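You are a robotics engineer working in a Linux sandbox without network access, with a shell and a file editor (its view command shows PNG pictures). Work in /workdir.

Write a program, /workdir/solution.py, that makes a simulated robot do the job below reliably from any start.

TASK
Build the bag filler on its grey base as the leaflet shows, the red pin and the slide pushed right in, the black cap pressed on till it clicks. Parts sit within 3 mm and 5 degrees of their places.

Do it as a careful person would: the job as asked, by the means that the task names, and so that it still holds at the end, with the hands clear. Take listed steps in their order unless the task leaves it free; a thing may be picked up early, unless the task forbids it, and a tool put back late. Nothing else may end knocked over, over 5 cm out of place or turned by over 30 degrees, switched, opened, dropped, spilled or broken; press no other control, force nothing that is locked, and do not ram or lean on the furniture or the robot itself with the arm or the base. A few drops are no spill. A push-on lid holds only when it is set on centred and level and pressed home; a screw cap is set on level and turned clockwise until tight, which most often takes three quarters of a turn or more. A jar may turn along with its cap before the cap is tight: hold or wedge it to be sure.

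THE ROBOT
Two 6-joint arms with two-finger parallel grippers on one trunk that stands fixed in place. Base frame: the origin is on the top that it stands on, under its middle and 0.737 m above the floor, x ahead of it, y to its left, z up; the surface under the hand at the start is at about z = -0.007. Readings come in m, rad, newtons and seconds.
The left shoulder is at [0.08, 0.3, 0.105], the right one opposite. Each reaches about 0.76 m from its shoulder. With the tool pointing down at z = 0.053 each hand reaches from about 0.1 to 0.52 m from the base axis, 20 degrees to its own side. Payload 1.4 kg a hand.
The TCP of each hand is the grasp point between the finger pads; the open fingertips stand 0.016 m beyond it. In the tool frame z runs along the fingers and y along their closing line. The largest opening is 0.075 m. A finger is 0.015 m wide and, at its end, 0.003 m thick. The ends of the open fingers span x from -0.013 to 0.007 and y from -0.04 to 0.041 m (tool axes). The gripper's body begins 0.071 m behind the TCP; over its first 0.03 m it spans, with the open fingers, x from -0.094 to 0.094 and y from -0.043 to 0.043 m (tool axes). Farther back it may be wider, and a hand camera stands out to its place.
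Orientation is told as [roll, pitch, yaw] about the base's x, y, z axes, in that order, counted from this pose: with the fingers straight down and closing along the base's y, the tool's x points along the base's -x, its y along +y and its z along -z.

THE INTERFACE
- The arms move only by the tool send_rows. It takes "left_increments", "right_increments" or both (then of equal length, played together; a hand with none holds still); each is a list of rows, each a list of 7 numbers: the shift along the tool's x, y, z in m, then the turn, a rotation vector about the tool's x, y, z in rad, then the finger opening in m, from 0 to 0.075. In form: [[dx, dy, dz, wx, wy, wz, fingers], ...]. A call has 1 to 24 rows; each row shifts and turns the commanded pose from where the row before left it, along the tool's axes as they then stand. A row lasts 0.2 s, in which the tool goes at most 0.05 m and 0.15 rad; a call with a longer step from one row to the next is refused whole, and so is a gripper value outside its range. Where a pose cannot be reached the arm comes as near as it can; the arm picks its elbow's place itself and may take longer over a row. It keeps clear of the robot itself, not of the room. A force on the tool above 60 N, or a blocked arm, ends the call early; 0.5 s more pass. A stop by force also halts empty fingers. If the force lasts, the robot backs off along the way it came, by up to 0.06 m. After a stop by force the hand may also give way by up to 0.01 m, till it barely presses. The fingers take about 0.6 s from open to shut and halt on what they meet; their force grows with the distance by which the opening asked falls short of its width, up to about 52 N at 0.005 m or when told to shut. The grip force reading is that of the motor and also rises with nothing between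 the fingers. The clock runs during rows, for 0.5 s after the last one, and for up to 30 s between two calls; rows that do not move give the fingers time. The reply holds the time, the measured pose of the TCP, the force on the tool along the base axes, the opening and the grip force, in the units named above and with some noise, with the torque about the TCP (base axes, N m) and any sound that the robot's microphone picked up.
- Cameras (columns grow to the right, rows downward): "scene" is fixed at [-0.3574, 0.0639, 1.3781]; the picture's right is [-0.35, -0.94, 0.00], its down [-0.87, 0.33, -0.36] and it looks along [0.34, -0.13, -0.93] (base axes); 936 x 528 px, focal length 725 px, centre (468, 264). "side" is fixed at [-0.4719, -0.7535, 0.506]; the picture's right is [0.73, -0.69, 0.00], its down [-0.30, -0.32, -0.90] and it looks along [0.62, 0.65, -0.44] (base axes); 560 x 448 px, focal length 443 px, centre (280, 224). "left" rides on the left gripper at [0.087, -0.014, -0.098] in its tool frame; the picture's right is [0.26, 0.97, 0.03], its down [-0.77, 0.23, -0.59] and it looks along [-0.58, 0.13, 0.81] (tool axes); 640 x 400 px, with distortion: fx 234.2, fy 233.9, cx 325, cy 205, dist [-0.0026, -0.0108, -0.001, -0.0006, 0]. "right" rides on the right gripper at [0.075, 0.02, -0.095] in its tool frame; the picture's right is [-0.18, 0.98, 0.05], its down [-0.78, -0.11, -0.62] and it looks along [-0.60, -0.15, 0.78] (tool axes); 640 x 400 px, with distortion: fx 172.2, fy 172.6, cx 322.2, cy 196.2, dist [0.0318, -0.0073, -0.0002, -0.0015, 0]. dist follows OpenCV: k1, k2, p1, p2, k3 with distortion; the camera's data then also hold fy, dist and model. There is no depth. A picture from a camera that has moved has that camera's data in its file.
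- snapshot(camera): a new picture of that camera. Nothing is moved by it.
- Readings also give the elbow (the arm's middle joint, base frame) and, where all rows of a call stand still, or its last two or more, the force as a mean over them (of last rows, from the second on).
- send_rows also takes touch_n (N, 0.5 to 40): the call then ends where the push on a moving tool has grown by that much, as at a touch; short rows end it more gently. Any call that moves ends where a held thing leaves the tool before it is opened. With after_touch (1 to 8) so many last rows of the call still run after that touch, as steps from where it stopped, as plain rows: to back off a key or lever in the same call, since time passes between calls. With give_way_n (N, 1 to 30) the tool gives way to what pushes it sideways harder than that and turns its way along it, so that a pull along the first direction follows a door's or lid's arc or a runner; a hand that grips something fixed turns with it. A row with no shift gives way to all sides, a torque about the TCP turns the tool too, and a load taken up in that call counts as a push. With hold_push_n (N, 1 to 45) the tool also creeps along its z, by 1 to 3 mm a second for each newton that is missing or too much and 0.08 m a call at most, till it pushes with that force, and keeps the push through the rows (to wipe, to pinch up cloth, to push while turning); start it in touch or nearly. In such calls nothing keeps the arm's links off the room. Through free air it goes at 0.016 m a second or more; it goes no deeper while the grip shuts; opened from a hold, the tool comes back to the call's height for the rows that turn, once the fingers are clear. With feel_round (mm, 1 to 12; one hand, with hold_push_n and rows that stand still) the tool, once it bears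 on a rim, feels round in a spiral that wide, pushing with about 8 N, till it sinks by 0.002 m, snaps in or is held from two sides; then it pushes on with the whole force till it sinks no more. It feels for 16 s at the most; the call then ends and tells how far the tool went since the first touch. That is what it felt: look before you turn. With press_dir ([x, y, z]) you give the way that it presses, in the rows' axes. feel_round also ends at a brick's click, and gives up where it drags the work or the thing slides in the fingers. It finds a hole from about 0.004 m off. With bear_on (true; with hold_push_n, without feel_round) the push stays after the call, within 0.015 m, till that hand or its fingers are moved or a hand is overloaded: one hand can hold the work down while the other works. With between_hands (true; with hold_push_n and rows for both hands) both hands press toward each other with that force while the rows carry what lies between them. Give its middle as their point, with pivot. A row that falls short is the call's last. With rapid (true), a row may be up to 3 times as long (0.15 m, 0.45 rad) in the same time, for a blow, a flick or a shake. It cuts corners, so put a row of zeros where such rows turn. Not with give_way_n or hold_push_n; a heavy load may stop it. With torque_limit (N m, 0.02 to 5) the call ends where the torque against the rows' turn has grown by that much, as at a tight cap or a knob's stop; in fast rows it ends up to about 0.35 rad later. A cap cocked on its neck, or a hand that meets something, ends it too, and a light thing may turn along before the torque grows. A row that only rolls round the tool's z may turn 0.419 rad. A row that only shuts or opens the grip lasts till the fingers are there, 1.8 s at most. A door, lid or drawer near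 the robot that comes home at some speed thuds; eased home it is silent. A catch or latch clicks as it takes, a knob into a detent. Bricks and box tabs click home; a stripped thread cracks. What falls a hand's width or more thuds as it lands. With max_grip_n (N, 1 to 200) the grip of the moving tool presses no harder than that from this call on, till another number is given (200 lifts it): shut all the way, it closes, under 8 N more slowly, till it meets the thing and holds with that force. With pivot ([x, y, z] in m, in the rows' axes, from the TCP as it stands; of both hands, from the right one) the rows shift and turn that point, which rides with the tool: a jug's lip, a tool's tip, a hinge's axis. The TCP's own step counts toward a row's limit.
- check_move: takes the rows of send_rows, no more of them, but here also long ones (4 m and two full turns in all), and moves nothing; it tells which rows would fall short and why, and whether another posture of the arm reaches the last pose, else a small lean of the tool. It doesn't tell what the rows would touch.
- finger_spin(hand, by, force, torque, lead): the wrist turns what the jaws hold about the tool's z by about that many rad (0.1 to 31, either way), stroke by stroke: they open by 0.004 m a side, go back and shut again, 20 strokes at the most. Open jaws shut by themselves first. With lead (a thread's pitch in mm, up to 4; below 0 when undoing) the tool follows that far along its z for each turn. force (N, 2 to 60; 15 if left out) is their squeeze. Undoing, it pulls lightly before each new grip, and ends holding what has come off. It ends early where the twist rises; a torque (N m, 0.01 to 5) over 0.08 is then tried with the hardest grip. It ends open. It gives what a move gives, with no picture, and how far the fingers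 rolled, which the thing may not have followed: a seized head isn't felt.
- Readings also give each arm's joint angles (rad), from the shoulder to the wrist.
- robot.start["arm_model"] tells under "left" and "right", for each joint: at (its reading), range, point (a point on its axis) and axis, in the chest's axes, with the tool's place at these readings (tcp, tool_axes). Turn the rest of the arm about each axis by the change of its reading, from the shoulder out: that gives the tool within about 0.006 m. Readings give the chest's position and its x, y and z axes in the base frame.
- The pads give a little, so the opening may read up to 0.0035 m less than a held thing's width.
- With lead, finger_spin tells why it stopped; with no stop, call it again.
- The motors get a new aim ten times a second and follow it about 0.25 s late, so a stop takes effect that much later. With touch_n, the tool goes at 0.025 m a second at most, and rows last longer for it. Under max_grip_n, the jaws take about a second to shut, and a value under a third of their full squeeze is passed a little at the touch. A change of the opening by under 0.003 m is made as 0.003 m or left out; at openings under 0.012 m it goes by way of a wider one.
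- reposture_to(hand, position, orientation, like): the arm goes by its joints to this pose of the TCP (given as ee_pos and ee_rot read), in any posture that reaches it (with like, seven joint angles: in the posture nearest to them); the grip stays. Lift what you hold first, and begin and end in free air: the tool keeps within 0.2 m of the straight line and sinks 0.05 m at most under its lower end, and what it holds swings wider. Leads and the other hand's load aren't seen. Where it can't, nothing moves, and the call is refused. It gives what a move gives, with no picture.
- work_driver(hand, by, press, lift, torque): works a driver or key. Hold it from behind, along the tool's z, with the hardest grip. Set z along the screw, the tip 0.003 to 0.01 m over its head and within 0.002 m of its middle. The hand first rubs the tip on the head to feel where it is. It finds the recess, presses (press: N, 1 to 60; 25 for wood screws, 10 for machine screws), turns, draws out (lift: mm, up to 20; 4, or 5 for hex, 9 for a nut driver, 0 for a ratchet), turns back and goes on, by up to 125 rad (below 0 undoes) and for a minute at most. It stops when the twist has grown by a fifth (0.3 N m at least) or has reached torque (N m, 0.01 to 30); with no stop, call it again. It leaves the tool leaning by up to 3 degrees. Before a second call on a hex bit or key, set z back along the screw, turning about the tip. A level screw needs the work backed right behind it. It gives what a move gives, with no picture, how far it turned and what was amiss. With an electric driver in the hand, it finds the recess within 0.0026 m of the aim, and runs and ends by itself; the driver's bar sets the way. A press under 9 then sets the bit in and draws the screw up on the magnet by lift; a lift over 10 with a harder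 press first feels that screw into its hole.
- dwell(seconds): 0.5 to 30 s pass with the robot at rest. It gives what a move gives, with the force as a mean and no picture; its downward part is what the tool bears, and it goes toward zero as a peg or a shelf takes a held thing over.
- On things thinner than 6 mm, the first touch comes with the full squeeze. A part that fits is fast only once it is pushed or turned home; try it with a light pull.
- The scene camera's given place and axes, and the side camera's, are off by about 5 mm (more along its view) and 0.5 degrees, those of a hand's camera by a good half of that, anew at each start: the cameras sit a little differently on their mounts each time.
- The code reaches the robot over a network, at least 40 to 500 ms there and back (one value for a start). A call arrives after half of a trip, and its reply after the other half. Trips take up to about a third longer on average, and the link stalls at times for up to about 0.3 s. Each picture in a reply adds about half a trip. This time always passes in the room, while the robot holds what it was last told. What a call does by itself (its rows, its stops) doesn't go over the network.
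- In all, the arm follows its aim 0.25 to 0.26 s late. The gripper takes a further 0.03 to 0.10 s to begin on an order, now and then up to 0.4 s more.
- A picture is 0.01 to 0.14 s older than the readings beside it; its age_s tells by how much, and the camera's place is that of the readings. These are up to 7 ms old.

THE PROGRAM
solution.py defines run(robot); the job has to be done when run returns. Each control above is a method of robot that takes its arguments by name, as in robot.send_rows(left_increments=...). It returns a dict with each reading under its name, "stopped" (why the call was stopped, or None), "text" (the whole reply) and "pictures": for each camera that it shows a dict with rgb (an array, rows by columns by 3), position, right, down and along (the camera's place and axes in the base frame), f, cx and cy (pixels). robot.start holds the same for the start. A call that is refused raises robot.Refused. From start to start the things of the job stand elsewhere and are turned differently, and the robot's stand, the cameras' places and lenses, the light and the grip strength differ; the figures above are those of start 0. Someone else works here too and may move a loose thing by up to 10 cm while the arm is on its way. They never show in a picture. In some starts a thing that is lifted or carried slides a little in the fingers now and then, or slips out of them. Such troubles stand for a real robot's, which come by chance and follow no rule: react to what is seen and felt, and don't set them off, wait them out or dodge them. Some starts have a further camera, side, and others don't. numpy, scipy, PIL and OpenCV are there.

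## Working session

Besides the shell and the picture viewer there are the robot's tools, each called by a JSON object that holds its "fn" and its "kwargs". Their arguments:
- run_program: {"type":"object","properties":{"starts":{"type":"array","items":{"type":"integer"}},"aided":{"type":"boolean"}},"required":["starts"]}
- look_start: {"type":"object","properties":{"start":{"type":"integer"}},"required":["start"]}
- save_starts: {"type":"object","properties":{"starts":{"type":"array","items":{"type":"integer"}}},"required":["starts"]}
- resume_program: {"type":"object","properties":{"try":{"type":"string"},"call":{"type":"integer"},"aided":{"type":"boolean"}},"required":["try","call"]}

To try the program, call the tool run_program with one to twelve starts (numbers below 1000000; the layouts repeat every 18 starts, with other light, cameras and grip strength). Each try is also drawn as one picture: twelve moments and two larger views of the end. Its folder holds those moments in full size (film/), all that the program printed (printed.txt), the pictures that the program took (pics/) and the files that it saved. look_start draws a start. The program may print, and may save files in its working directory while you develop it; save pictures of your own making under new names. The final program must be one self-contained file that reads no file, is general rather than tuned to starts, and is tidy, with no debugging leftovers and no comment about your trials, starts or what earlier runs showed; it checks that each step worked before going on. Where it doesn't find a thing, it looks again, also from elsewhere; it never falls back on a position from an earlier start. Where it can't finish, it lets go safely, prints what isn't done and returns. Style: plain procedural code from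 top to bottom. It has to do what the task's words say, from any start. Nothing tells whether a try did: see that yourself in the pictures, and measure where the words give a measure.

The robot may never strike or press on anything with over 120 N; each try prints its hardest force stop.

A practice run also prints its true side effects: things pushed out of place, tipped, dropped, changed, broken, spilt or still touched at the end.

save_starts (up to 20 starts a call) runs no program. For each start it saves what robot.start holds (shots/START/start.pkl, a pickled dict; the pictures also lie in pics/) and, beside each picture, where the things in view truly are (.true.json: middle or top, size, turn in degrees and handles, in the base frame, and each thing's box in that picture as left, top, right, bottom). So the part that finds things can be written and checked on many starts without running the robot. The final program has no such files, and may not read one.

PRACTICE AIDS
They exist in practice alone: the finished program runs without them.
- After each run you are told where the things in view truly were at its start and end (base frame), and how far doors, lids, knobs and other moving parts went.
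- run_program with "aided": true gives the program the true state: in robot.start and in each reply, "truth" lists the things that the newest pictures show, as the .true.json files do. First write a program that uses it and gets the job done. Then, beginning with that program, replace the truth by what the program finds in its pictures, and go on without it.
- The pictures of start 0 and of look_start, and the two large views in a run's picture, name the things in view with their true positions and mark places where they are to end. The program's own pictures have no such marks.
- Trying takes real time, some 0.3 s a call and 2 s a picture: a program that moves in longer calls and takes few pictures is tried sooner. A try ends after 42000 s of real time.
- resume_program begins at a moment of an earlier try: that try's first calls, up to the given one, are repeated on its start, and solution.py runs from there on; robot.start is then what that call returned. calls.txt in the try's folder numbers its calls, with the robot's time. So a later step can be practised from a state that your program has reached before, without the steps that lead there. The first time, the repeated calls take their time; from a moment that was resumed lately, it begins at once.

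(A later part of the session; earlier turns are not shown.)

```bash
cd /workdir/dev; cat p9_grips.py p12_main.py m6.py harness.py build.py
```

```text
# ---------------------------------------------------------------- where each part goes and how it may be held

def about_z(count):
    return turn(2, np.arange(count) * 2 * np.pi / count)


def grips(point, heading, width, most, cost=0.0, best=0, frame=np.eye(4)):
    """Ways to pinch a point (mm), closing along a heading in the frame's xy plane, tilted by up to most degrees."""
    level = shift(np.array(point) * MM) @ frame @ turn(2, np.radians(heading - 90)) @ turn(1, np.pi)
    return [{"pose": level @ turn(2, flip) @ turn(1, np.radians(tilt)) @ shift(0, 0, -depth * MM), "width": width * MM,
             "opening": min(75, width + spare) * MM, "cost": cost + extra + ((abs(tilt) - best) / 45) ** 2}
            for flip in (0, np.pi) for tilt in range(-most, most + 1, 8)
            for depth, spare, extra in ((8, 22, 0), (8, 13, 0.2), (11, 10, 0.7))]


def place(parent, origin, depth, symmetry, holds, axes=np.eye(4), way=UP, tip=0, lean=0, reach=0,
          sides=((1, 1, 0), (1, -1, 0), (-1, 1, 0), (-1, -1, 0)), push=((0, 0, 0), DOWN, 0), shorts=(0,)):
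    """A part's pose on its parent and how it gets there; mm, degrees and newtons.

    It comes in against the way, over the depth. Its leading end lies at the height tip and enters leaning toward one
    of the sides, where its edge has that reach (below 0 for a sleeve). It is let go short of its place, by as little of
    the shorts as there is room for, and then pushed home: at a point, in a direction and with a force."""
    return {"parent": parent, "pose": shift(np.array(origin) * MM) @ axes, "depth": depth * MM, "way": np.array(way),
            "turns": about_z(symmetry), "grips": sum(holds, []), "tip": UP * tip * MM, "lean": np.radians(lean),
            "reach": reach * MM, "sides": unit(np.array(sides, float)), "button": np.array(push[0]) * MM,
            "push": np.array(push[1], float), "force": push[2], "shorts": shift(-np.outer(shorts, push[1]) * MM)}


PARTS = {
    "dish": place("base", (20, -42, 12), 3.3, 2, [grips((x, 0, 15), 90, 56, 48, abs(x) / 40) for x in (0, -22, 22)]
                  + [grips((44.5, 0, 15), 0, 1, 48, 1.2), grips((0, 27.5, 15), 90, 1, 48, 1.2)], lean=4, reach=48),
    "column": place("base", (-55, 35, 12), 48, 2,
                    [grips((0, 0, 132), heading, 20, 80, best=25) for heading in (0, 90)]
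                    + [grips((0, 0, 80), heading, 20, 96, 0.3, best=60) for heading in (0, 90)], lean=6, reach=14),
    "pin": place("base", (-55, 3.7, 34), 39, 36,
                 [grips((0, 0, z), 0, 18, 72, cost, 25, turn(0, np.pi / 2)) for z, cost in ((6, 0), (3, 0.2))],
                 turn(0, -np.pi / 2), (0, -1, 0), tip=54, push=((0, 0, 0), UP, 2), shorts=(3, 6, 9, 12, 16, 20)),
    "head": place("column", (0, 0, 85), 51, 1,
                  [grips((0, 0, 62), 0, 30.8, 48), grips((0, 0, 48), 90, 30.8, 56, 0.5)]
                  + [grips((46.5, y, 45), 0, 7.7, 48, 1.5) for y in (-27, 27)] + [grips((104.2, -20, 45), 0, 7.7, 48, 2)],
                  tip=22.2, lean=6, reach=-14),
    "cap": place("column", (0, 0, 158), 10, 24, [grips((0, 0, 12), 90, 28, 48)], lean=6, reach=-6,
                 push=((0, 0, 14), DOWN, 48)),
    "spout": place("head", (75.3, -77.2, -27), 34, 24, [grips((0, 0, 46), 90, 54, 56)], lean=3, reach=16),
    "slide": place("head", (75.3, 0.6, 31.8), 20.7, 1, [grips((0, -51, 33), 90, 11, 48), grips((0, -51, 33), 0, 26.6, 48, 0.5)],
                   lean=4, reach=24, sides=((1, 0, 0), (-1, 0, 0)), push=((0, -57, 25), (0, 1, 0), 3), shorts=(5,)),
    "cover": place("head", (75.3, 0, 52.5), 11.5, 2, [grips((0, 0, 17.5), heading, 47.2, 48) for heading in range(0, 180, 20)]),
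    "hopper": place("cover", (0, 0, 5.1), 17, 24, [grips((46.6, 0, 76), 0, 3, 56)], lean=3, reach=20),
    "lid": place("hopper", (0, 0, 78), 6, 24, [grips((0, 0, 22), 90, 20, 48)], lean=2, reach=43),
}
RETREAT = shift(np.outer([0, 0.015, 0.045], DOWN))
BACK = RETREAT[-1]
HOVER = 0.02


def symmetry(name):
    return 4 if name == "column" else len(PARTS[name]["turns"]) if name in PARTS else 1


def rest_poses(name):
    """The ways in which the thing can lie on a level top, the upright one first."""
    body = BODY[name]
    if name not in PARTS:
        return [np.eye(4)]
    middle, downs = body["inside"].mean(0), [DOWN]
    faces = ConvexHull(body["corners"]).equations
    heights = -faces @ np.r_[middle, 1]
    for down, height in sorted(zip(faces[:, :3], heights), key=lambda face: face[1]):
        rocked = unit(down + 0.15 * unit(np.cross(down, np.random.default_rng(0).normal(size=(40, 3)))))
        steady_there = (((body["corners"] - middle) @ rocked.T).max(0) > height - 0.25 * MM).all()
        if steady_there and (apply(about_z(symmetry(name)), np.array(downs)) @ down).max() < 0.97:
            downs.append(down)
    poses = [pose_of(Rotation.align_vectors([DOWN], [down])[0].as_matrix()) for down in downs]
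    return [shift(0, 0, -apply(pose, body["corners"])[:, 2].min()) @ pose for pose in poses]


def goal_of(world, name):
    """Where the part belongs; a parent that is not built yet counts as built."""
    parent = PARTS[name]["parent"]
    below = where(world, parent) if parent in world["built"] else goal_of(world, parent)
    return below @ PARTS[name]["pose"]


def way_out(world, name):
    return where(world, "base")[:3, :3] @ PARTS[name]["way"]


def entries(world, name):
    """The poses in which the part may be let go at its place, the lifts that take it out of there, and their costs."""
    part, goal, way = PARTS[name], goal_of(world, name), way_out(world, name)
    poses = goal @ part["shorts"]
    out = (poses - goal)[:, :3, 3] @ way
    return poses, np.outer(part["depth"] - out + HOVER, way), (out / 0.011) ** 3


def usable_grips(world, hand, name, whim):
    """The grips in which nothing but the pads touches the part.

    They cost more where the open fingers pass close by it, where the camera misses what lies before its leading end,
    and by chance, up to the whim."""
    part, body, result = PARTS[name], [(BODY[name], np.eye(4))], []
    view, before = view_of(world["robot"].start["pictures"][hand]), part["tip"] - 0.025 * part["way"] @ part["pose"][:3, :3]
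    for grip in part["grips"]:
        shut, wide = (hand_balls(world, hand, opening) for opening in (grip["width"] + 5 * MM, grip["opening"]))
        beside = gaps(body, apply(grip["pose"] @ RETREAT, wide[:, :3]), wide[:, 3]).min()
        if beside > MM and gaps(body, apply(grip["pose"], shut[:, :3]), shut[:, 3]) > 0.3 * MM:
            sees = in_picture(view, project(view, apply(inv(grip["pose"] @ world["mount"][hand]), [before])))[0]
            cost = grip["cost"] + shortage(beside, 6 * MM) + 1.2 * (not sees) + world["dice"].uniform(0, whim)
            result.append({**grip, "hand": hand, "cost": cost})
    return result


def shortage(gap, ample):
    return np.maximum(1 - gap / ample, 0) ** 2


def tool_costs(world, grip, tools, lifts, things, spare, margin):
    """What it costs to work at each tool pose, and to draw back or to lift from there; inf without reach or room."""
    hand, stages = grip["hand"], np.concatenate([tools @ RETREAT[:, None], [shift(lifts) @ tools]])
    joints = joints_for(hand, stages)
    slack, strain = joint_room(joints - joint_error(world, hand)).min(0), np.nan_to_num(joints[0] / [4, 3, 9, 9, 1.5, 3.5]) ** 2
    free = np.tile(np.where(slack > spare, 1.0, -1.0), (4, 1))
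    wide, shut = (hand_balls(world, hand, grip[key]) for key in ("opening", "width"))
    for stage in (0, 2, 3, 1):
        left = free.min(0) > margin
        if left.any():
            free[stage, left] = room(world, hand, joints[stage, left], shut if stage == 3 else wide, things)
    costs = (strain.sum(1) + 3 * np.maximum(0.25 - slack, 0) + shortage(free[1::2].min(0), 0.012)
             + 1.5 * shortage(free.min(0), 0.005))
    return np.where(free.min(0) > margin, costs, np.inf)


def work_costs(world, name, holds, poses, lifts, spare=0.08, margin=MM):
    """What it costs to hold the part at the poses and move it by their lifts; by grip, pose and symmetric turn."""
    things, turns = surroundings(world, [name]), PARTS[name]["turns"]
    costs, kinds = np.zeros((len(holds), len(poses), len(turns))), [(grip["hand"], grip["opening"]) for grip in holds]
    for kind in set(kinds):
        alike = [i for i in range(len(holds)) if kinds[i] == kind]
        for some in np.array_split(alike, min(len(alike), costs[alike].size // 4000 + 1)):
            tools = poses[:, None] @ turns @ np.array([holds[i]["pose"] for i in some])[:, None, None]
            moves = np.broadcast_to(np.reshape(lifts, (-1, 1, 3)), tools.shape[:3] + (3,))
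            costs[some] = tool_costs(world, holds[some[0]], tools.reshape(-1, 4, 4), moves.reshape(-1, 3), things,
                                     spare, margin).reshape(tools.shape[:3])
    return costs


def free_spots(world, name):
    """Poses in which the part can be set down on free table between the arms, at all turns that differ."""
    body, things = BODY[name], surroundings(world, [name])[:-1]
    rest = rest_poses(name)[name in ("head", "pin")]
    spots = np.array([(x, y, 0) for x in np.arange(0.14, 0.47, 0.03) for y in np.arange(-0.21, 0.52, 0.03)])
    spots = spots[spots[:, 1] > world["rightmost"]]
    turns = turn(2, np.radians(np.arange(0, 359 / (len(PARTS[name]["turns"]) if name != "pin" else 1), 30)))
    poses = shift(spots)[:, None] @ turns @ shift(-apply(rest, body["middle"]) * [1, 1, 0]) @ rest
    poses = where(world, "table") @ poses.reshape(-1, 4, 4)
    skin = apply(rest, np.vstack([body["skin"], body["inside"][:200]]))
    footprint = apply(inv(rest), thinned(np.vstack([skin, skin * [1, 1, 0]]), 0.015))
    poses = poses[gaps(things, apply(poses, footprint), 0.0) > 0.025]
    return poses[world["dice"].permutation(len(poses))[:100]]


def spot_costs(world, name, holds, costs, spots):
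    """For each spot, the least cost of working there in one of the grips that have these costs already, and that grip."""
    order = np.argsort(costs + world["dice"].uniform(0, 1.5, len(costs)))[:np.isfinite(costs).sum()]
    order = order[:min(120, 900 // len(PARTS[name]["turns"]))]
    totals = work_costs(world, name, [holds[i] for i in order], spots, UP * 0.04).min(2) + costs[order, None]
    return totals.min(0), order[totals.argmin(0)]


def plan_carry(world, name, whim=0.0):
    """The best way to take the part to its place, or to a spot from which a new grip can take it there.

    Gives its cost, the grip, the symmetric turn of the part that goes with it, and the spot if there is one."""
    holds = [grip for hand in HANDS for grip in usable_grips(world, hand, name, whim)]
    prices, (poses, lifts, outs) = np.array([grip["cost"] for grip in holds]), entries(world, name)
    lift = UP * 0.05 if world["parent"][name] == "table" else lifts[0]
    here = work_costs(world, name, holds, where(world, name)[None], lift)[:, 0]
    taking = here.min(1) + prices
    giving = 1.5 * ((work_costs(world, name, holds, poses, lifts).min(2) + outs).min(1) + prices)
    best, spots = (here.min(1) + giving).argmin(), free_spots(world, name)
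    cost, stop = here[best].min() + giving[best], []
    if cost > taking.min() + giving.min() + 3.5 and len(spots):
        first, firsts = spot_costs(world, name, holds, taking, spots)
        totals = first + spot_costs(world, name, holds, giving, spots)[0] + 3
        if totals.min() < cost:
            cost, best, stop = totals.min(), firsts[totals.argmin()], [totals.argmin()]
    return {"cost": cost, "hand": holds[best]["hand"], "grip": holds[best], "lift": lift, "spots": spots[stop],
            "twist": PARTS[name]["turns"][here[best].argmin()], "ends": (taking.min(), giving.min())}


def destination(world, name, plan, poses, lifts, prices=0):
    """The best of the poses for letting go of the part as it is now held, or None. Turns the part's frame to suit."""
    grip = {**plan["grip"], "pose": inv(world["value"][name])}
    costs = work_costs(world, name, [grip], poses, lifts, 0.02, -1.5 * MM)[0] + np.reshape(prices, (-1, 1))
    pose, twist = np.unravel_index(costs.argmin(), costs.shape)
    if not np.isfinite(costs.min()):
        return None
    world["value"][name] = world["value"][name] @ inv(PARTS[name]["turns"][twist])
    return poses[pose]


# ---------------------------------------------------------------- the job

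def move_on(world, name, attempt):
    """Takes the part once, and puts it in its place or on a spot for a better grip."""
    plan = plan_carry(world, name, 0.5 * max(attempt - 1, 0))
    log(name, plan and (plan["hand"], "cost", plan["cost"], "spots", len(plan["spots"]), inv(plan["grip"]["pose"])[:3, 3] * 1e3, plan["grip"]["pose"][:3, 2], plan["grip"]["pose"][:3, 1]))
    if plan and park(world, OTHER[plan["hand"]], [name]) and pick(world, name, plan):
        deliver(world, name, plan)


def build_in(world, name):
    """Works at the part until it sits in its place. Tells whether it does."""
    part = PARTS[name]
    for attempt in range(9):
        try:
            if world["parent"][name] == "table":
                check_table(world)
                if not known(world, "base") or not locate(world, name):
                    return False
                if name == "column" and not find_hole(world):
                    continue
            move_on(world, name, attempt)
        except RuntimeError as trouble:
            print(trouble)
            log(trouble)
            if np.linalg.norm((where(world, name) - goal_of(world, name))[:2, 3]) < 0.02 + part["depth"] * (name == "pin"):
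                believe(world, name, part["parent"], part["pose"], spread(2, 2, 2, 3, 3, 3))
                world["doubtful"].discard(name)
        if world["parent"][name] != "table" and seat(world, name, 1 + 0.15 * attempt):
            rest_on(world, name, part["parent"], part["pose"], spread(1, 1, 0.5, 0.7, 0.7, 1))
            world["built"].append(name)
            return True
    return False


def still_home(world, name):
    """Looks whether a pushed part has crept out, and pushes it in again if so. Tells whether it is in."""
    slack = spread(*(3 * np.abs(PARTS[name]["pose"][:3, :3] @ PARTS[name]["push"])), 0, 0, 0)
    doubt(world, name, slack / 3)
    inspect(world, name, [side_view(world, name, HANDS)], slack)
    log("still", name, off_goal(world, name), misfit(world, name))
    return misfit(world, name) < 1 or push_home(world, name)


def run(robot):
    world = new_world(robot)
    for name in survey(world):
        print(f"the {name} was not found at first")
    for name in PARTS:
        if not known(world, "base") or not build_in(world, name):
            break
    undone = [name for name in PARTS if name not in world["built"]]
    undone += [name for name in ("pin", "slide") if not undone and not still_home(world, name)]
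    for hand in HANDS:
        park(world, hand)
    print("not in place: " + ", ".join(undone) if undone else "the bag filler is built")
_run, _build_in, _survey, _new_world, _find, _locate, _find_hole = run, build_in, survey, new_world, find, locate, find_hole
def build_in(world, name):
    if name in world["built"]: return True
    checkpoint(world, name)
    if name == DEV.get("until"): raise SystemExit
    return _build_in(world, name)
def survey(world):
    if RESUME: return []
    r = _survey(world); log("survey", r, [np.degrees(world["value"][h + " error"]) for h in HANDS], world["value"]["table"][2, 3] * 1e3); return r
def new_world(robot):
    DEV["world"] = restored(robot) if RESUME else _new_world(robot); return DEV["world"]
def find(world, name, *a, **k):
    m = DEV.get("mute"); DEV["mute"] = 1; t = _time.time(); q = _find(world, name, *a, **k); DEV["mute"] = m
    log(" find", name, f"{q:.2f} {_time.time() - t:.0f}s", where(world, name)[:3, 3] * 1e3); return q
def locate(world, name, *a):
    r = _locate(world, name, *a)
    if not r: log(" locate FAILED", name)
    return r
def find_hole(world):
    r = _find_hole(world); log(" hole", r); return r
def run(robot):
    try:
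        _run(Logged(robot))
    except BaseException:
        import traceback; log(traceback.format_exc()); print("CRASH")
    checkpoint(DEV["world"], "end"); finish()
# ======================================================== DEV HARNESS
import pickle as _pk, time as _time, base64 as _b64, zlib as _zl, sys as _sys
np.set_printoptions(linewidth=220, formatter={'float': lambda x: f'{x:.1f}'})
U = np.array([1e3] * 3 + [57.3] * 3)
TRUE={'base':'filler base','dish':'spill dish','column':'filler column','pin':'red locking pin','head':'filler head','cap':'column cap','spout':'bag spout','slide':'portion slide','cover':'slide cover','hopper':'cracker hopper','lid':'hopper lid','board':'filler parts board','leaflet':'filler leaflet'}
DEV = {"calls": 0, "log": [], "fits": [], "pics": 0, "truth": {}, "file": None, "t0": _time.time()}
def log(*a):
    if DEV["file"] is None: DEV["file"] = open("log.txt", "w")
    print(f'[{DEV["calls"]}]', *a, file=DEV["file"], flush=True)
class Logged:
    def __init__(s, robot): s.robot, s.start, s.Refused = robot, robot.start, robot.Refused
    def __getattr__(s, name):
        def call(**kw):
            r = getattr(s.robot, name)(**kw); DEV["calls"] += 1
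            if name == "snapshot": DEV["pics"] += 1
            if r.get("truth"):
                ts = r["truth"]["things"] if isinstance(r["truth"], dict) else r["truth"]
                if name == "snapshot": DEV["truth"] = {n: t for t in ts for n, k in TRUE.items() if k == t["name"]}
            extra = [l for l in r["text"].split("\n") if l.strip() and "joints allow" not in l and not l.startswith(("left_", "right_", "clock", "chest", "stops so far"))] if name != "snapshot" else []
            if extra and not DEV.get("quiet"): log("   ", name, {k: v for k, v in kw.items() if "increments" not in k}, " | ".join(extra)[:400])
            DEV["log"].append((DEV["calls"], name, kw, {k: v for k, v in r.items() if k != "pictures"}))
            return r
        return call
def bare(world): return {k: v for k, v in world.items() if k != "robot"}
def checkpoint(world, label):
    _pk.dump(bare(world), open(f'cp_{DEV["calls"]:04d}_{label}.pkl', "wb")); log("== checkpoint", label, f'{_time.time() - DEV["t0"]:.0f}s')
def restored(robot):
    world = _pk.loads(_zl.decompress(_b64.b64decode(RESUME[1]))); world["robot"] = robot; DEV["calls"] = RESUME[0]
    robot.start = {**robot.start, "pictures": {h: robot.robot.snapshot(camera=h)["pictures"][h] for h in HANDS}}; DEV["calls"] += 2; return world
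def true_pose(n, t):
    R = turn(2, np.radians(t['yaw']))
    if n == 'pin': R = R @ turn(0, -np.pi / 2)
    return shift(t['centre']) @ R @ shift(-BODY[n]['middle'])
def off_truth(world, n):
    t = DEV["truth"].get(n)
    if t is None or not known(world, n): return ""
    p = where(world, n); yaw = np.degrees(np.arctan2(p[1, 0], p[0, 0]))
    return f'err {(apply(p, BODY[n]["middle"]) - t["centre"]) * 1e3} yaw {(yaw - t["yaw"] + 45) % 90 - 45:.1f} tilt {np.degrees(np.arccos(np.clip(p[2, 2], -1, 1))):.1f}/{t["tilt"]}'
_see, _fit = see, fit
def see(world, camera):
    view = _see(world, camera); view["id"] = DEV["calls"]
    if not DEV.get("nopics"):
        _pk.dump({**view, "rgb": view["rgb"].astype("u1"), "tone": None}, open(f'view_{view["id"]:04d}.pkl', "wb"))
    return view
_rec = recognise
def small(w): return {k: (dict(w[k]) if isinstance(w[k], dict) else w[k].astype("f4") if k == "cov" else w[k]) for k in ("value", "parent", "read", "opening", "mount", "cov")}
def fit(world, view, shapes):
    match, fitted = _fit(world, view, shapes); DEV.setdefault("m", []).append(match); return match, fitted
def recognise(world, views, names, others=(), **kw):
    before = small(world); was = where(world, names[0]); DEV["m"] = []; ok = _rec(world, views, names, others, **kw)
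    if not DEV.get("mute"):
        with open("fits.pkl", "ab") as f:
            for v in views: _pk.dump((v.get("id"), names, max(DEV["m"]), before, {k: v for k, v in small(world).items() if k != "cov"}, DEV["truth"]), f)
        ms = " ".join("/".join(f"{m * 100:.0f}" for m in DEV["m"][i:i + len(views)]) for i in range(0, len(DEV["m"]), len(views)))
        if not (DEV.get("brief") and ok and names[0] == "base"): log(" see", ",".join(v["camera"][0] + str(v.get("id")) for v in views), names[0] + "+" * (len(names) - 1), ms, "moved" if ok else "NOT SEEN", between(was, where(world, names[0])) * U, off_truth(world, names[0]))
    return ok
def finish():
    _pk.dump(DEV["log"], open("log.pkl", "wb")); log("end", f'{_time.time() - DEV["t0"]:.0f}s', DEV["pics"], "pics")
def from_truth(world):
    ts = world["robot"].start["truth"]; ts = ts["things"] if isinstance(ts, dict) else ts
    T = {n: t for t in ts for n, k in TRUE.items() if k == t["name"]}; T = {**KNOWN, **T}
    z = T["base"]["foot_top_z"][0]; d = spread(5, 5, .3, .2, .2, 2)
    for n, t in T.items():
        p = shift(0, 0, -z) @ true_pose(n, t)
        if n in ("board", "leaflet") or abs(p[2, 3]) < 0.002: p[2, 3] = 0
        believe(world, n, "table", nudged(p, world["dice"].normal(0, 1, 6) * spread(3, 3, 0, 0, 0, 1)), d)
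def state(w,h,label,ref=None):
    r=w['reply']; log(label,'pos',between(ref,w['read'][h])*U if ref is not None else '', 'lead',np.degrees(lead(w,h)),'F',np.array(r.get(h+'_mean force',r[h+'_wrist_force'])))
def off_goal(w,n):
    g=goal_of(w,n); b=where(w,'base')[:3,:3]; d=between(g,where(w,n)); return np.r_[d[:3]@b,d[3:]@b]*U
def calibrate(w):
    for h in HANDS: fit_fingers(w,{**view_of(w['robot'].start['pictures'][h]),'camera':h+' camera'},h)
    for h in HANDS: park(w,h)
    for h in HANDS:
        for side in ((0,HANDS[h],1.5),(-1,0,0.8),(0,0,1)):
            v=look_at(w,[h],outline_of(w,'base'),[side],0.24); recognise(w,[v],['base'])
        log(h,np.degrees(w['value'][h+' error']),w['value']['table'][2,3]*1e3)
        park(w,h)
"""build.py MAIN [start=N] [resume=path] -> /workdir/solution.py ; MAIN 'final' gives the clean file"""
import sys,pickle,zlib,base64,json,glob,re
os_=dict(a.split('=') for a in sys.argv[2:]); D='/workdir/dev/'
src=''.join(open(D+f+'.py').read() for f in open(D+'order.txt').read().split()).rstrip()+'\n'
if sys.argv[1]!='final':
    src+='\n'+open(D+'harness.py').read()
    K={}
    if 'start' in os_:
        sys.path.insert(0,D); import lib
        for k in lib.STARTS:
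            if k%18==int(os_['start'])%18: K={**lib.truth(k),**K}
        K.update(lib.truth(int(os_['start'])))
    src+=f'KNOWN={K!r}\n'
    if 'resume' in os_:
        f=glob.glob(os_['resume'])[0]; n=int(re.search(r'cp_(\d+)',f).group(1)); print('resume call',n,f)
        src+=f"RESUME=({n},{base64.b64encode(zlib.compress(open(f,'rb').read()))!r})\n"
    else: src+='RESUME=None\n'
    src+=open(D+sys.argv[1]+'.py').read()
compile(src,'solution.py','exec'); open('/workdir/solution.py','w').write(src)
```

```bash
cd /workdir/dev; cat p11_steps.py
```

```text
# ---------------------------------------------------------------- taking and setting down

PADS = np.array([0, 0, 0.008])


def rest_on(world, name, parent, pose, deviations):
    """Makes the thing ride on the parent, and takes in that it lies in this pose there, within the deviations."""
    attach(world, name, parent)
    learn(world, errors_of(name), between(world["value"][name], pose), deviations)


def squeeze(world, hand, name, grip):
    """Shuts the fingers on the part, which centres it between them. Tells whether they hold it."""
    set_jaws(world, hand, 0.0)
    if not -4 * MM < world["opening"][hand] - grip["width"] < 3 * MM:
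        return False
    attach(world, name, hand)
    world["held width"] = world["opening"][hand]
    doubt(world, name, spread(0.7, 3, 0.7, 4, 1.5, 4), PADS)
    held = world["value"][name]
    grip_now = held @ grip["pose"]
    rows = np.array([np.r_[0, 1, 0, np.cross(PADS - held[:3, 3], (0, 1, 0))], np.eye(6)[3], np.eye(6)[5]])
    learn(world, rows @ errors_of(name), np.array([-apply(grip_now, PADS)[1], -grip_now[2, 1], grip_now[0, 1]]), [0.4 * MM, 0.015, 0.015])
    return True


def see_held(world, views, name):
    """Finds how the part lies between the fingers, where it may have slid. Tells whether the pictures show it."""
    fall = DOWN @ where(world, world["parent"][name])[:3, :3] * [1, 0, 1]
    doubt(world, name, spread(0.7, 0.15, 0.7, 0.4, 2, 0.4), PADS)
    slid = [unsure(world, name, spread(3.5, 0.3, 3.5, 1, 7, 1), far * MM * fall, PADS) for far in (2, 14, 27)]
    return recognise(world, views, [name], slid)


def soundly_held(world, name, plan):
    """Whether both pads still bear on the part."""
    pads = np.array([(0, side * plan["grip"]["width"] / 2, 0.009) for side in FINGER])
    return (abs(world["opening"][plan["hand"]] - plan["grip"]["width"]) < 4 * MM
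            and distance(BODY[name], apply(inv(world["value"][name]), pads)).max() < 3 * MM)


def let_go(world, hand, opening, parent="table"):
    """Eases the arm, opens the hand and draws it back."""
    name = held_by(world, hand)
    send(world, hand, np.array([world["read"][hand]] * 2))
    if name:
        attach(world, name, parent)
        doubt(world, name, spread(1, 1, 1, 1.5, 1.5, 1.5))
    set_jaws(world, hand, opening)
    glide(world, hand, where(world, hand) @ BACK, 0.012, 0.4)


def approach(world, hand, pose, opening):
    """Travels to a little above the pose, so that the arm's sag does no harm. Tells whether it got there."""
    joints = joints_for(hand, pose)
    return reachable(world, hand, joints) and any(travel(world, hand, joints - raised * np.eye(6)[1], opening)
                                                  for raised in (0.04, 0.015))


def pick(world, name, plan):
    """Takes the part as planned and lifts it. Tells whether the hand has it."""
    hand, grip, parent = plan["hand"], plan["grip"], world["parent"][name]
    world["value"][name] = world["value"][name] @ plan["twist"]
    if not approach(world, hand, where(world, name) @ grip["pose"] @ BACK, grip["opening"]):
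        return False
    for back in (0.045, 0.022):
        glide(world, hand, where(world, name) @ grip["pose"] @ shift(0, 0, -back), 4 * MM)
        if not recognise(world, [see(world, hand)], [name], [unsure(world, name, spread(6, 6, 0.5, 0.5, 0.5, 5))]):
            glide(world, hand, where(world, name) @ grip["pose"] @ BACK, 8 * MM)
            return False
    if glide(world, hand, where(world, name) @ grip["pose"], pace=0.3) and squeeze(world, hand, name, grip):
        plan["origin"], start = where(world, name), where(world, hand)
        glide(world, hand, shift(plan["lift"]) @ start, 8 * MM, 0.3)
        if see_held(world, [see(world, hand)], name):
            return True
        glide(world, hand, shift(0.05 * plan["lift"]) @ start, 3 * MM, 0.2)
    let_go(world, hand, grip["opening"], parent)
    return False


def bring(world, name, hand, pose):
    """Carries the part to the pose, and looks on the way whether it has slid. Tells whether it is there."""
    for raised in (0.13, 0):
        joints = joints_for(hand, pose @ inv(world["value"][name])) - raised * np.eye(6)[1]
        if not reachable(world, hand, joints) or not travel(world, hand, joints):
            return False
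        if raised:
            see_held(world, [see(world, hand)], name)
    return True


def set_down(world, name, plan):
    """Puts the held part on the planned spot, or else on another, or back where it came from, and lets go of it."""
    hand, lift = plan["hand"], UP * 0.04
    for spots in (plan["spots"], free_spots(world, name), free_spots(world, name), plan["origin"][None]):
        spot = destination(world, name, plan, spots, lift) if len(spots) else None
        if spot is not None and bring(world, name, hand, shift(0.7 * lift) @ spot):
            see_held(world, [see(world, hand)], name)
            tool = spot @ inv(world["value"][name])
            glide(world, hand, shift(0, 0, 0.012) @ tool)
            exert(world, hand, [shift(0, 0, z * MM) @ tool for z in np.linspace(10, -4, 8)], shake=FADING / 2)
            break
    let_go(world, hand, plan["grip"]["opening"])


# ---------------------------------------------------------------- putting a part in its place

def mouth_of(world, name, plan):
    """The pose of the part's leading end as it begins to enter, and how deep it goes in from there while it is held."""
    part, goal, way = PARTS[name], goal_of(world, name), way_out(world, name)
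    entry = goal @ plan["short"]
    depth = part["depth"] - (entry - goal)[:3, 3] @ way
    return shift(way * depth) @ entry @ shift(part["tip"]), depth


def tool_for(world, name, plan, height):
    """The tool pose that holds the part's leading end so far out from the mouth of its place."""
    return shift(way_out(world, name) * height) @ mouth_of(world, name, plan)[0] @ inv(world["value"][name] @ shift(PARTS[name]["tip"]))


def height_over(world, name, plan):
    """How far the part's leading end is out from the mouth of its place."""
    return (apply(where(world, name), PARTS[name]["tip"]) - mouth_of(world, name, plan)[0][:3, 3]) @ way_out(world, name)


def sight(world, name, plan):
    """Looks at the held part and at its place with both hands' cameras. Tells whether both are where they should be."""
    hand = plan["hand"]
    glide(world, hand, tool_for(world, name, plan, 0.7 * HOVER), 3 * MM)
    views = [see(world, hand)]
    seen = int(see_work(world, views[0]))
    for _ in range(2 - seen):
        mouth, depth = mouth_of(world, name, plan)
        points = mouth[:3, 3] + np.outer([-0.005, 0.015], way_out(world, name))
        across = unit(np.cross((where(world, views[0]["camera"]) - mouth)[:3, 3], UP))
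        seated = tool_for(world, name, plan, -depth)
        avoid = (gripper(seated, 0.075) + gripper(seated @ BACK, 0.075) + [(BODY[name], goal_of(world, name))]
                 + [(CAMERA, pose @ world["mount"][hand]) for pose in (seated, seated @ BACK)])
        view = look_at(world, [OTHER[hand]], points, [across + 0.4 * UP, -across + 0.4 * UP], 0.15, avoid)
        if view and see_work(world, view):
            views, seen = [view] + views, seen + 1
    if not seen:
        locate(world, "base")
        return False
    return (see_held(world, views, name) and soundly_held(world, name, plan)
            and missed_by(world, hand, tool_for(world, name, plan, 0.7 * HOVER)) < 0.03)


def insert(world, name, plan, attempt):
    """Enters one edge of the leaning part, draws it against the wall, rights it and works it in. Tells whether it is."""
    hand, part, way = plan["hand"], PARTS[name], way_out(world, name)
    mouth, depth = mouth_of(world, name, plan)
    grip = world["value"][name] @ shift(part["tip"])
    sides = part["sides"] @ where(world, "base")[:3, :3].T * np.sign(part["reach"])
    toward = sides[np.argsort(sides @ (mouth[:3, 3] - shoulder(hand)))[attempt % len(sides)]]
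    axis, offset = np.cross(way, toward) * np.sign(part["reach"]) * part["lean"], part["lean"] * 0.033

    def poses(start, end, count):
        """From one to another height, shift toward the wall and share of the lean."""
        return [nudged(mouth, np.r_[way * up + toward * aside, axis * lean]) @ inv(grip)
                for up, aside, lean in np.linspace(start, end, count)]

    above = abs(part["reach"]) * part["lean"] + 4 * MM
    if not glide(world, hand, poses((above, -offset, 1), (0, 0, 0), 1)[0], 0.8 * MM):
        log(" unsteady", off_goal(world, name))
        return False
    log(" hover", off_goal(world, name))
    down, drag, point, rising = -2.5 * way, 0.6 * toward, grip[:3, 3], np.linspace(0, 1, 8)[:, None]
    exert(world, hand, poses((above, -offset, 1), (-4 * MM, -offset, 1), 10), shake=0.8)
    log(" touch", off_goal(world, name))
    if part["lean"]:
        level = height_over(world, name, plan)
        exert(world, hand, poses((level - 2 * MM, -offset, 1), (level - MM, MM, 1), 8), (0.6 * down + drag) * rising, point, 0.8)
        log(" drag ", off_goal(world, name))
        level = height_over(world, name, plan)
        exert(world, hand, poses((level - MM, MM, 1), (level - 2 * MM, 0.5 * MM, -0.15), 12), 0.8 * down + drag, point, 0.8)
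        log(" erect", off_goal(world, name))
    for force in (0.4, 1, 2, 4):
        level = height_over(world, name, plan)
        end = max(level - 0.03 if level < -3 * MM else level - 6 * MM, -depth - MM)
        exert(world, hand, poses((level - MM, 0, 0), (end, 0, 0), 12), force * down, point, 0.8)
        log(" push ", off_goal(world, name), world["reply"][hand + "_wrist_force"])
        sunk = level - height_over(world, name, plan)
        if level - sunk < 1 * MM - depth or (sunk < 1 * MM and level > -3 * MM):
            break
    exert(world, hand, [where(world, hand)] * 6, 0.6 * down, point, FADING[2:] / 2)
    log(" relax", off_goal(world, name))
    return level - sunk + depth < min(8 * MM, 0.6 * depth)


def deliver(world, name, plan):
    """Puts the held part in its place and lets go of it; where this grip won't do, it is set down instead."""
    hand = plan["hand"]
    for attempt in range(0 if len(plan["spots"]) else 5):
        entry = destination(world, name, plan, *entries(world, name))
        if entry is None or not soundly_held(world, name, plan):
            log("grip won't do", entry is None)
            break
        plan["short"] = inv(goal_of(world, name)) @ entry
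        hover = tool_for(world, name, plan, HOVER)
        if missed_by(world, hand, hover) > 0.025 and not bring(world, name, hand, hover @ world["value"][name]):
            log("not brought")
            break
        if sight(world, name, plan):
            if insert(world, name, plan, attempt):
                return let_go(world, hand, plan["grip"]["opening"], PARTS[name]["parent"])
            out = way_out(world, name) * (HOVER - height_over(world, name, plan))
            glide(world, hand, shift(out) @ where(world, hand), 6 * MM, 0.2)
    log("set down")
    set_down(world, name, plan)


# ---------------------------------------------------------------- checking a part and pushing it home

def misfit(world, name):
    """How far the part is out of its place, in shares of what may pass."""
    part, pose, goal, middle = PARTS[name], where(world, name), goal_of(world, name), BODY[name]["middle"]
    offsets = inv(goal @ part["turns"]) @ pose
    offset = offsets[np.trace(offsets, axis1=1, axis2=2).argmax()]
    angles = between(np.eye(4), offset)[3:5 if len(part["turns"]) > 4 else 6]
    return max(np.abs((apply(offset, middle) - middle) / MM / (2.6, 2.6, 2.0)).max(), np.linalg.norm(angles) / np.radians(4))


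def inspect(world, name, views, slack):
    """Finds how the part lies at its place. Tells whether the pictures show it there."""
    views = [view for view in views if view and see_work(world, view)]
    raised = where(world, PARTS[name]["parent"])[:3, :3].T @ way_out(world, name) * PARTS[name]["depth"] / 2
    return bool(views) and recognise(world, views, [name], [unsure(world, name, slack), unsure(world, name, 2 * slack, raised)])


def side_view(world, name, hands):
    """A picture of the part from across the way that it is pushed in."""
    sides = (where(world, "base") @ about_z(2 if name in ("pin", "slide") else 8))[:, :3, 0] + 0.6 * UP
    button = apply(where(world, name), PARTS[name]["button"] + np.outer([0, 0.008], PARTS[name]["push"]))
    return look_at(world, hands, button if PARTS[name]["force"] else outline_of(world, name), sides, 0.13 + BODY[name]["radius"] / 2)


def press_options(world, hand, name, wrists):
    """For each set of wrist angles: the cost of pushing with them, the fingers' touching point, and the joint angles at
    the end and at the start of the push."""
    part = PARTS[name]
    start, end = apply(where(world, name), part["button"]), apply(goal_of(world, name), part["button"])
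    direction = goal_of(world, name)[:3, :3] @ part["push"]
    swing = np.arctan2(*(end - shoulder(hand))[1::-1])
    axes = tool_pose(hand, np.c_[np.tile([swing, 0, 0], (len(wrists), 1)), wrists])[:, :3, :3]
    inward = direction @ axes
    tips = (np.tanh(inward * [5, 5, 0]) * [6, 2.5, 0] + [0, 0, 16]) * MM
    joints = joints_for(hand, np.array([pose_of(axes, point - (axes @ tips[..., None])[..., 0])
                                        for point in (end, start - 0.02 * direction)]))
    leads = torques_for(hand, np.nan_to_num(joints[0]), tips, part["force"] * direction) / STIFFNESS
    spare = joint_room(np.array([joints[0], joints[1], joints[0] + leads]) - joint_error(world, hand)).min(0)
    costs = (2 * (1 - inward[:, 2]) + 6 * np.abs(leads[:, 3:]).sum(1) + 8 * np.abs(leads[:, :3]).sum(1)
             + 3 * np.maximum(0.25 - spare, 0) + ((joints[0] / [4, 3, 9, 9, 2.5, 3.5]) ** 2).sum(1))
    return np.where((spare > 0.04) & (inward[:, 2] > 0.3), costs, np.inf), tips, joints


def plan_press(world, hand, name):
    """The cost of the best way for the shut fingertips to push the part home, the tool's axes and the touching point."""
    carried, result = hand_balls(world, hand, 0.0), (np.inf, None, None)
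    wrists = world["dice"].uniform([0.1, -1.3, -1.8], [2.4, 1.3, 1.8], (6000, 3))
    for width in (0.12, 0.04, 0):
        costs, tips, joints = press_options(world, hand, name, wrists)
        best = np.argsort(costs)[:min(900, np.isfinite(costs).sum())]
        if not len(best):
            break
        tools = tool_pose(hand, joints[0, best])
        free = np.minimum(*[room(world, hand, stage[best], carried, surroundings(world, [name])) for stage in joints])
        beside = gaps([(BODY[name], goal_of(world, name))], apply(tools, carried[carried[:, 2] < 0.005, :3]), 0.0)
        costs = np.where(np.minimum(free, beside) > 2 * MM, costs[best] + 2 * np.maximum(1 - free / 0.012, 0) ** 2, np.inf)
        if costs.min() < result[0]:
            result = costs.min(), tools[costs.argmin(), :3, :3], tips[best[costs.argmin()]]
        wrists = wrists[best[costs.argmin()]] + world["dice"].normal(0, width, (500, 3)) * [1, 1, 2]
    return result


def press(world, name, force):
    """Pushes the part home with the shut fingertips, harder and harder, until it clicks or the force is reached."""
    part, clicks = PARTS[name], world["clicks"]
    (cost, axes, tip), hand = min([(plan_press(world, hand, name), hand) for hand in HANDS], key=lambda pair: pair[0][0])
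    direction = goal_of(world, name)[:3, :3] @ part["push"]

    def touching(pose, gap):
        return pose_of(axes, apply(pose, part["button"]) - axes @ tip - gap * direction)

    if not (np.isfinite(cost) and park(world, OTHER[hand]) and approach(world, hand, touching(where(world, name), 0.02), 0.0)):
        log("no press", cost)
        return
    glide(world, hand, shift(0, 0, 4 * MM) @ touching(where(world, name), 0.015), 4 * MM)
    view = see(world, hand)
    see_work(world, view)
    recognise(world, [view], [name])
    start, end = touching(where(world, name), 0.005), touching(goal_of(world, name), 0)
    if missed_by(world, hand, start) > 0.03 or not glide(world, hand, start, 0.8 * MM):
        log("press unsteady")
        return
    before = 0
    log(" press", hand, cost, direction @ axes, between(end, where(world, hand)) * U)
    amiss = exert(world, hand, nudged(start, np.linspace(0, 1, 12)[:, None] * between(start, end)), shake=0.8)
    while before < force and not amiss and world["clicks"] == clicks:
        log("   ", before, between(end, where(world, hand)) * U, world["reply"][hand + "_wrist_force"])
        forces = np.linspace(before, min(before + (8 if before < 30 else 4), force), 6)
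        amiss, before = exert(world, hand, [end] * 6, np.outer(forces, direction), tip, 0.5), forces[-1]
    log("   ", before, between(end, where(world, hand)) * U, world["reply"][hand + "_wrist_force"])
    if not amiss:
        exert(world, hand, [end] * 6, np.outer(np.linspace(before, 0, 6), direction), tip)
    glide(world, hand, shift(0, 0, 5 * MM) @ touching(goal_of(world, name), 0.025), 8 * MM)
    along = np.abs(part["pose"][:3, :3] @ part["push"])
    believe(world, name, part["parent"], part["pose"], spread(*(0.7 + 2 * along), 1, 1, 1))
    doubt(world, "base", spread(1, 1, 0, 0, 0, 0.7))


def push_home(world, name):
    """Presses the part until it clicks, if it is the cap, or else is seen to be right in. Tells whether it is."""
    part, clicks = PARTS[name], world["clicks"]
    along = np.abs(part["pose"][:3, :3] @ part["push"])
    for attempt in range(4):
        tips = [apply(pose, part["tip"]) for pose in (where(world, name), goal_of(world, name))]
        if np.linalg.norm(np.cross(tips[0] - tips[1], goal_of(world, name)[:3, :3] @ part["push"])) > 6 * MM:
            break
        press(world, name, part["force"] + 1.5 * attempt)
        seen = inspect(world, name, [side_view(world, name, HANDS)], spread(*(0.5 + 4 * along), 1, 1, 1))
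        log("pressed", off_goal(world, name), misfit(world, name))
        if world["clicks"] > clicks if name == "cap" else seen and misfit(world, name) < 0.7 + 0.15 * attempt:
            return True
    return False


def seat(world, name, leeway):
    """Checks the part that lies at its place, and pushes it home where it has to be. Tells whether it sits right."""
    slack, pushed = spread(4, 4, 4, 6, 6, 6), PARTS[name]["force"] > 0
    doubt(world, "base", spread(0.7, 0.7, 0, 0, 0, 0.3))
    seen = inspect(world, name, [see(world, hand) for hand in HANDS], slack)
    for hand in HANDS:
        log("let go", seen, off_goal(world, name), misfit(world, name))
        if not seen or (misfit(world, name) > 1 and not pushed):
            doubt(world, name, slack / 4)
            seen |= inspect(world, name, [side_view(world, name, [hand])], slack)
    if not seen:
        forget(world, name)
    return seen and (push_home(world, name) if pushed else misfit(world, name) < leeway)
```

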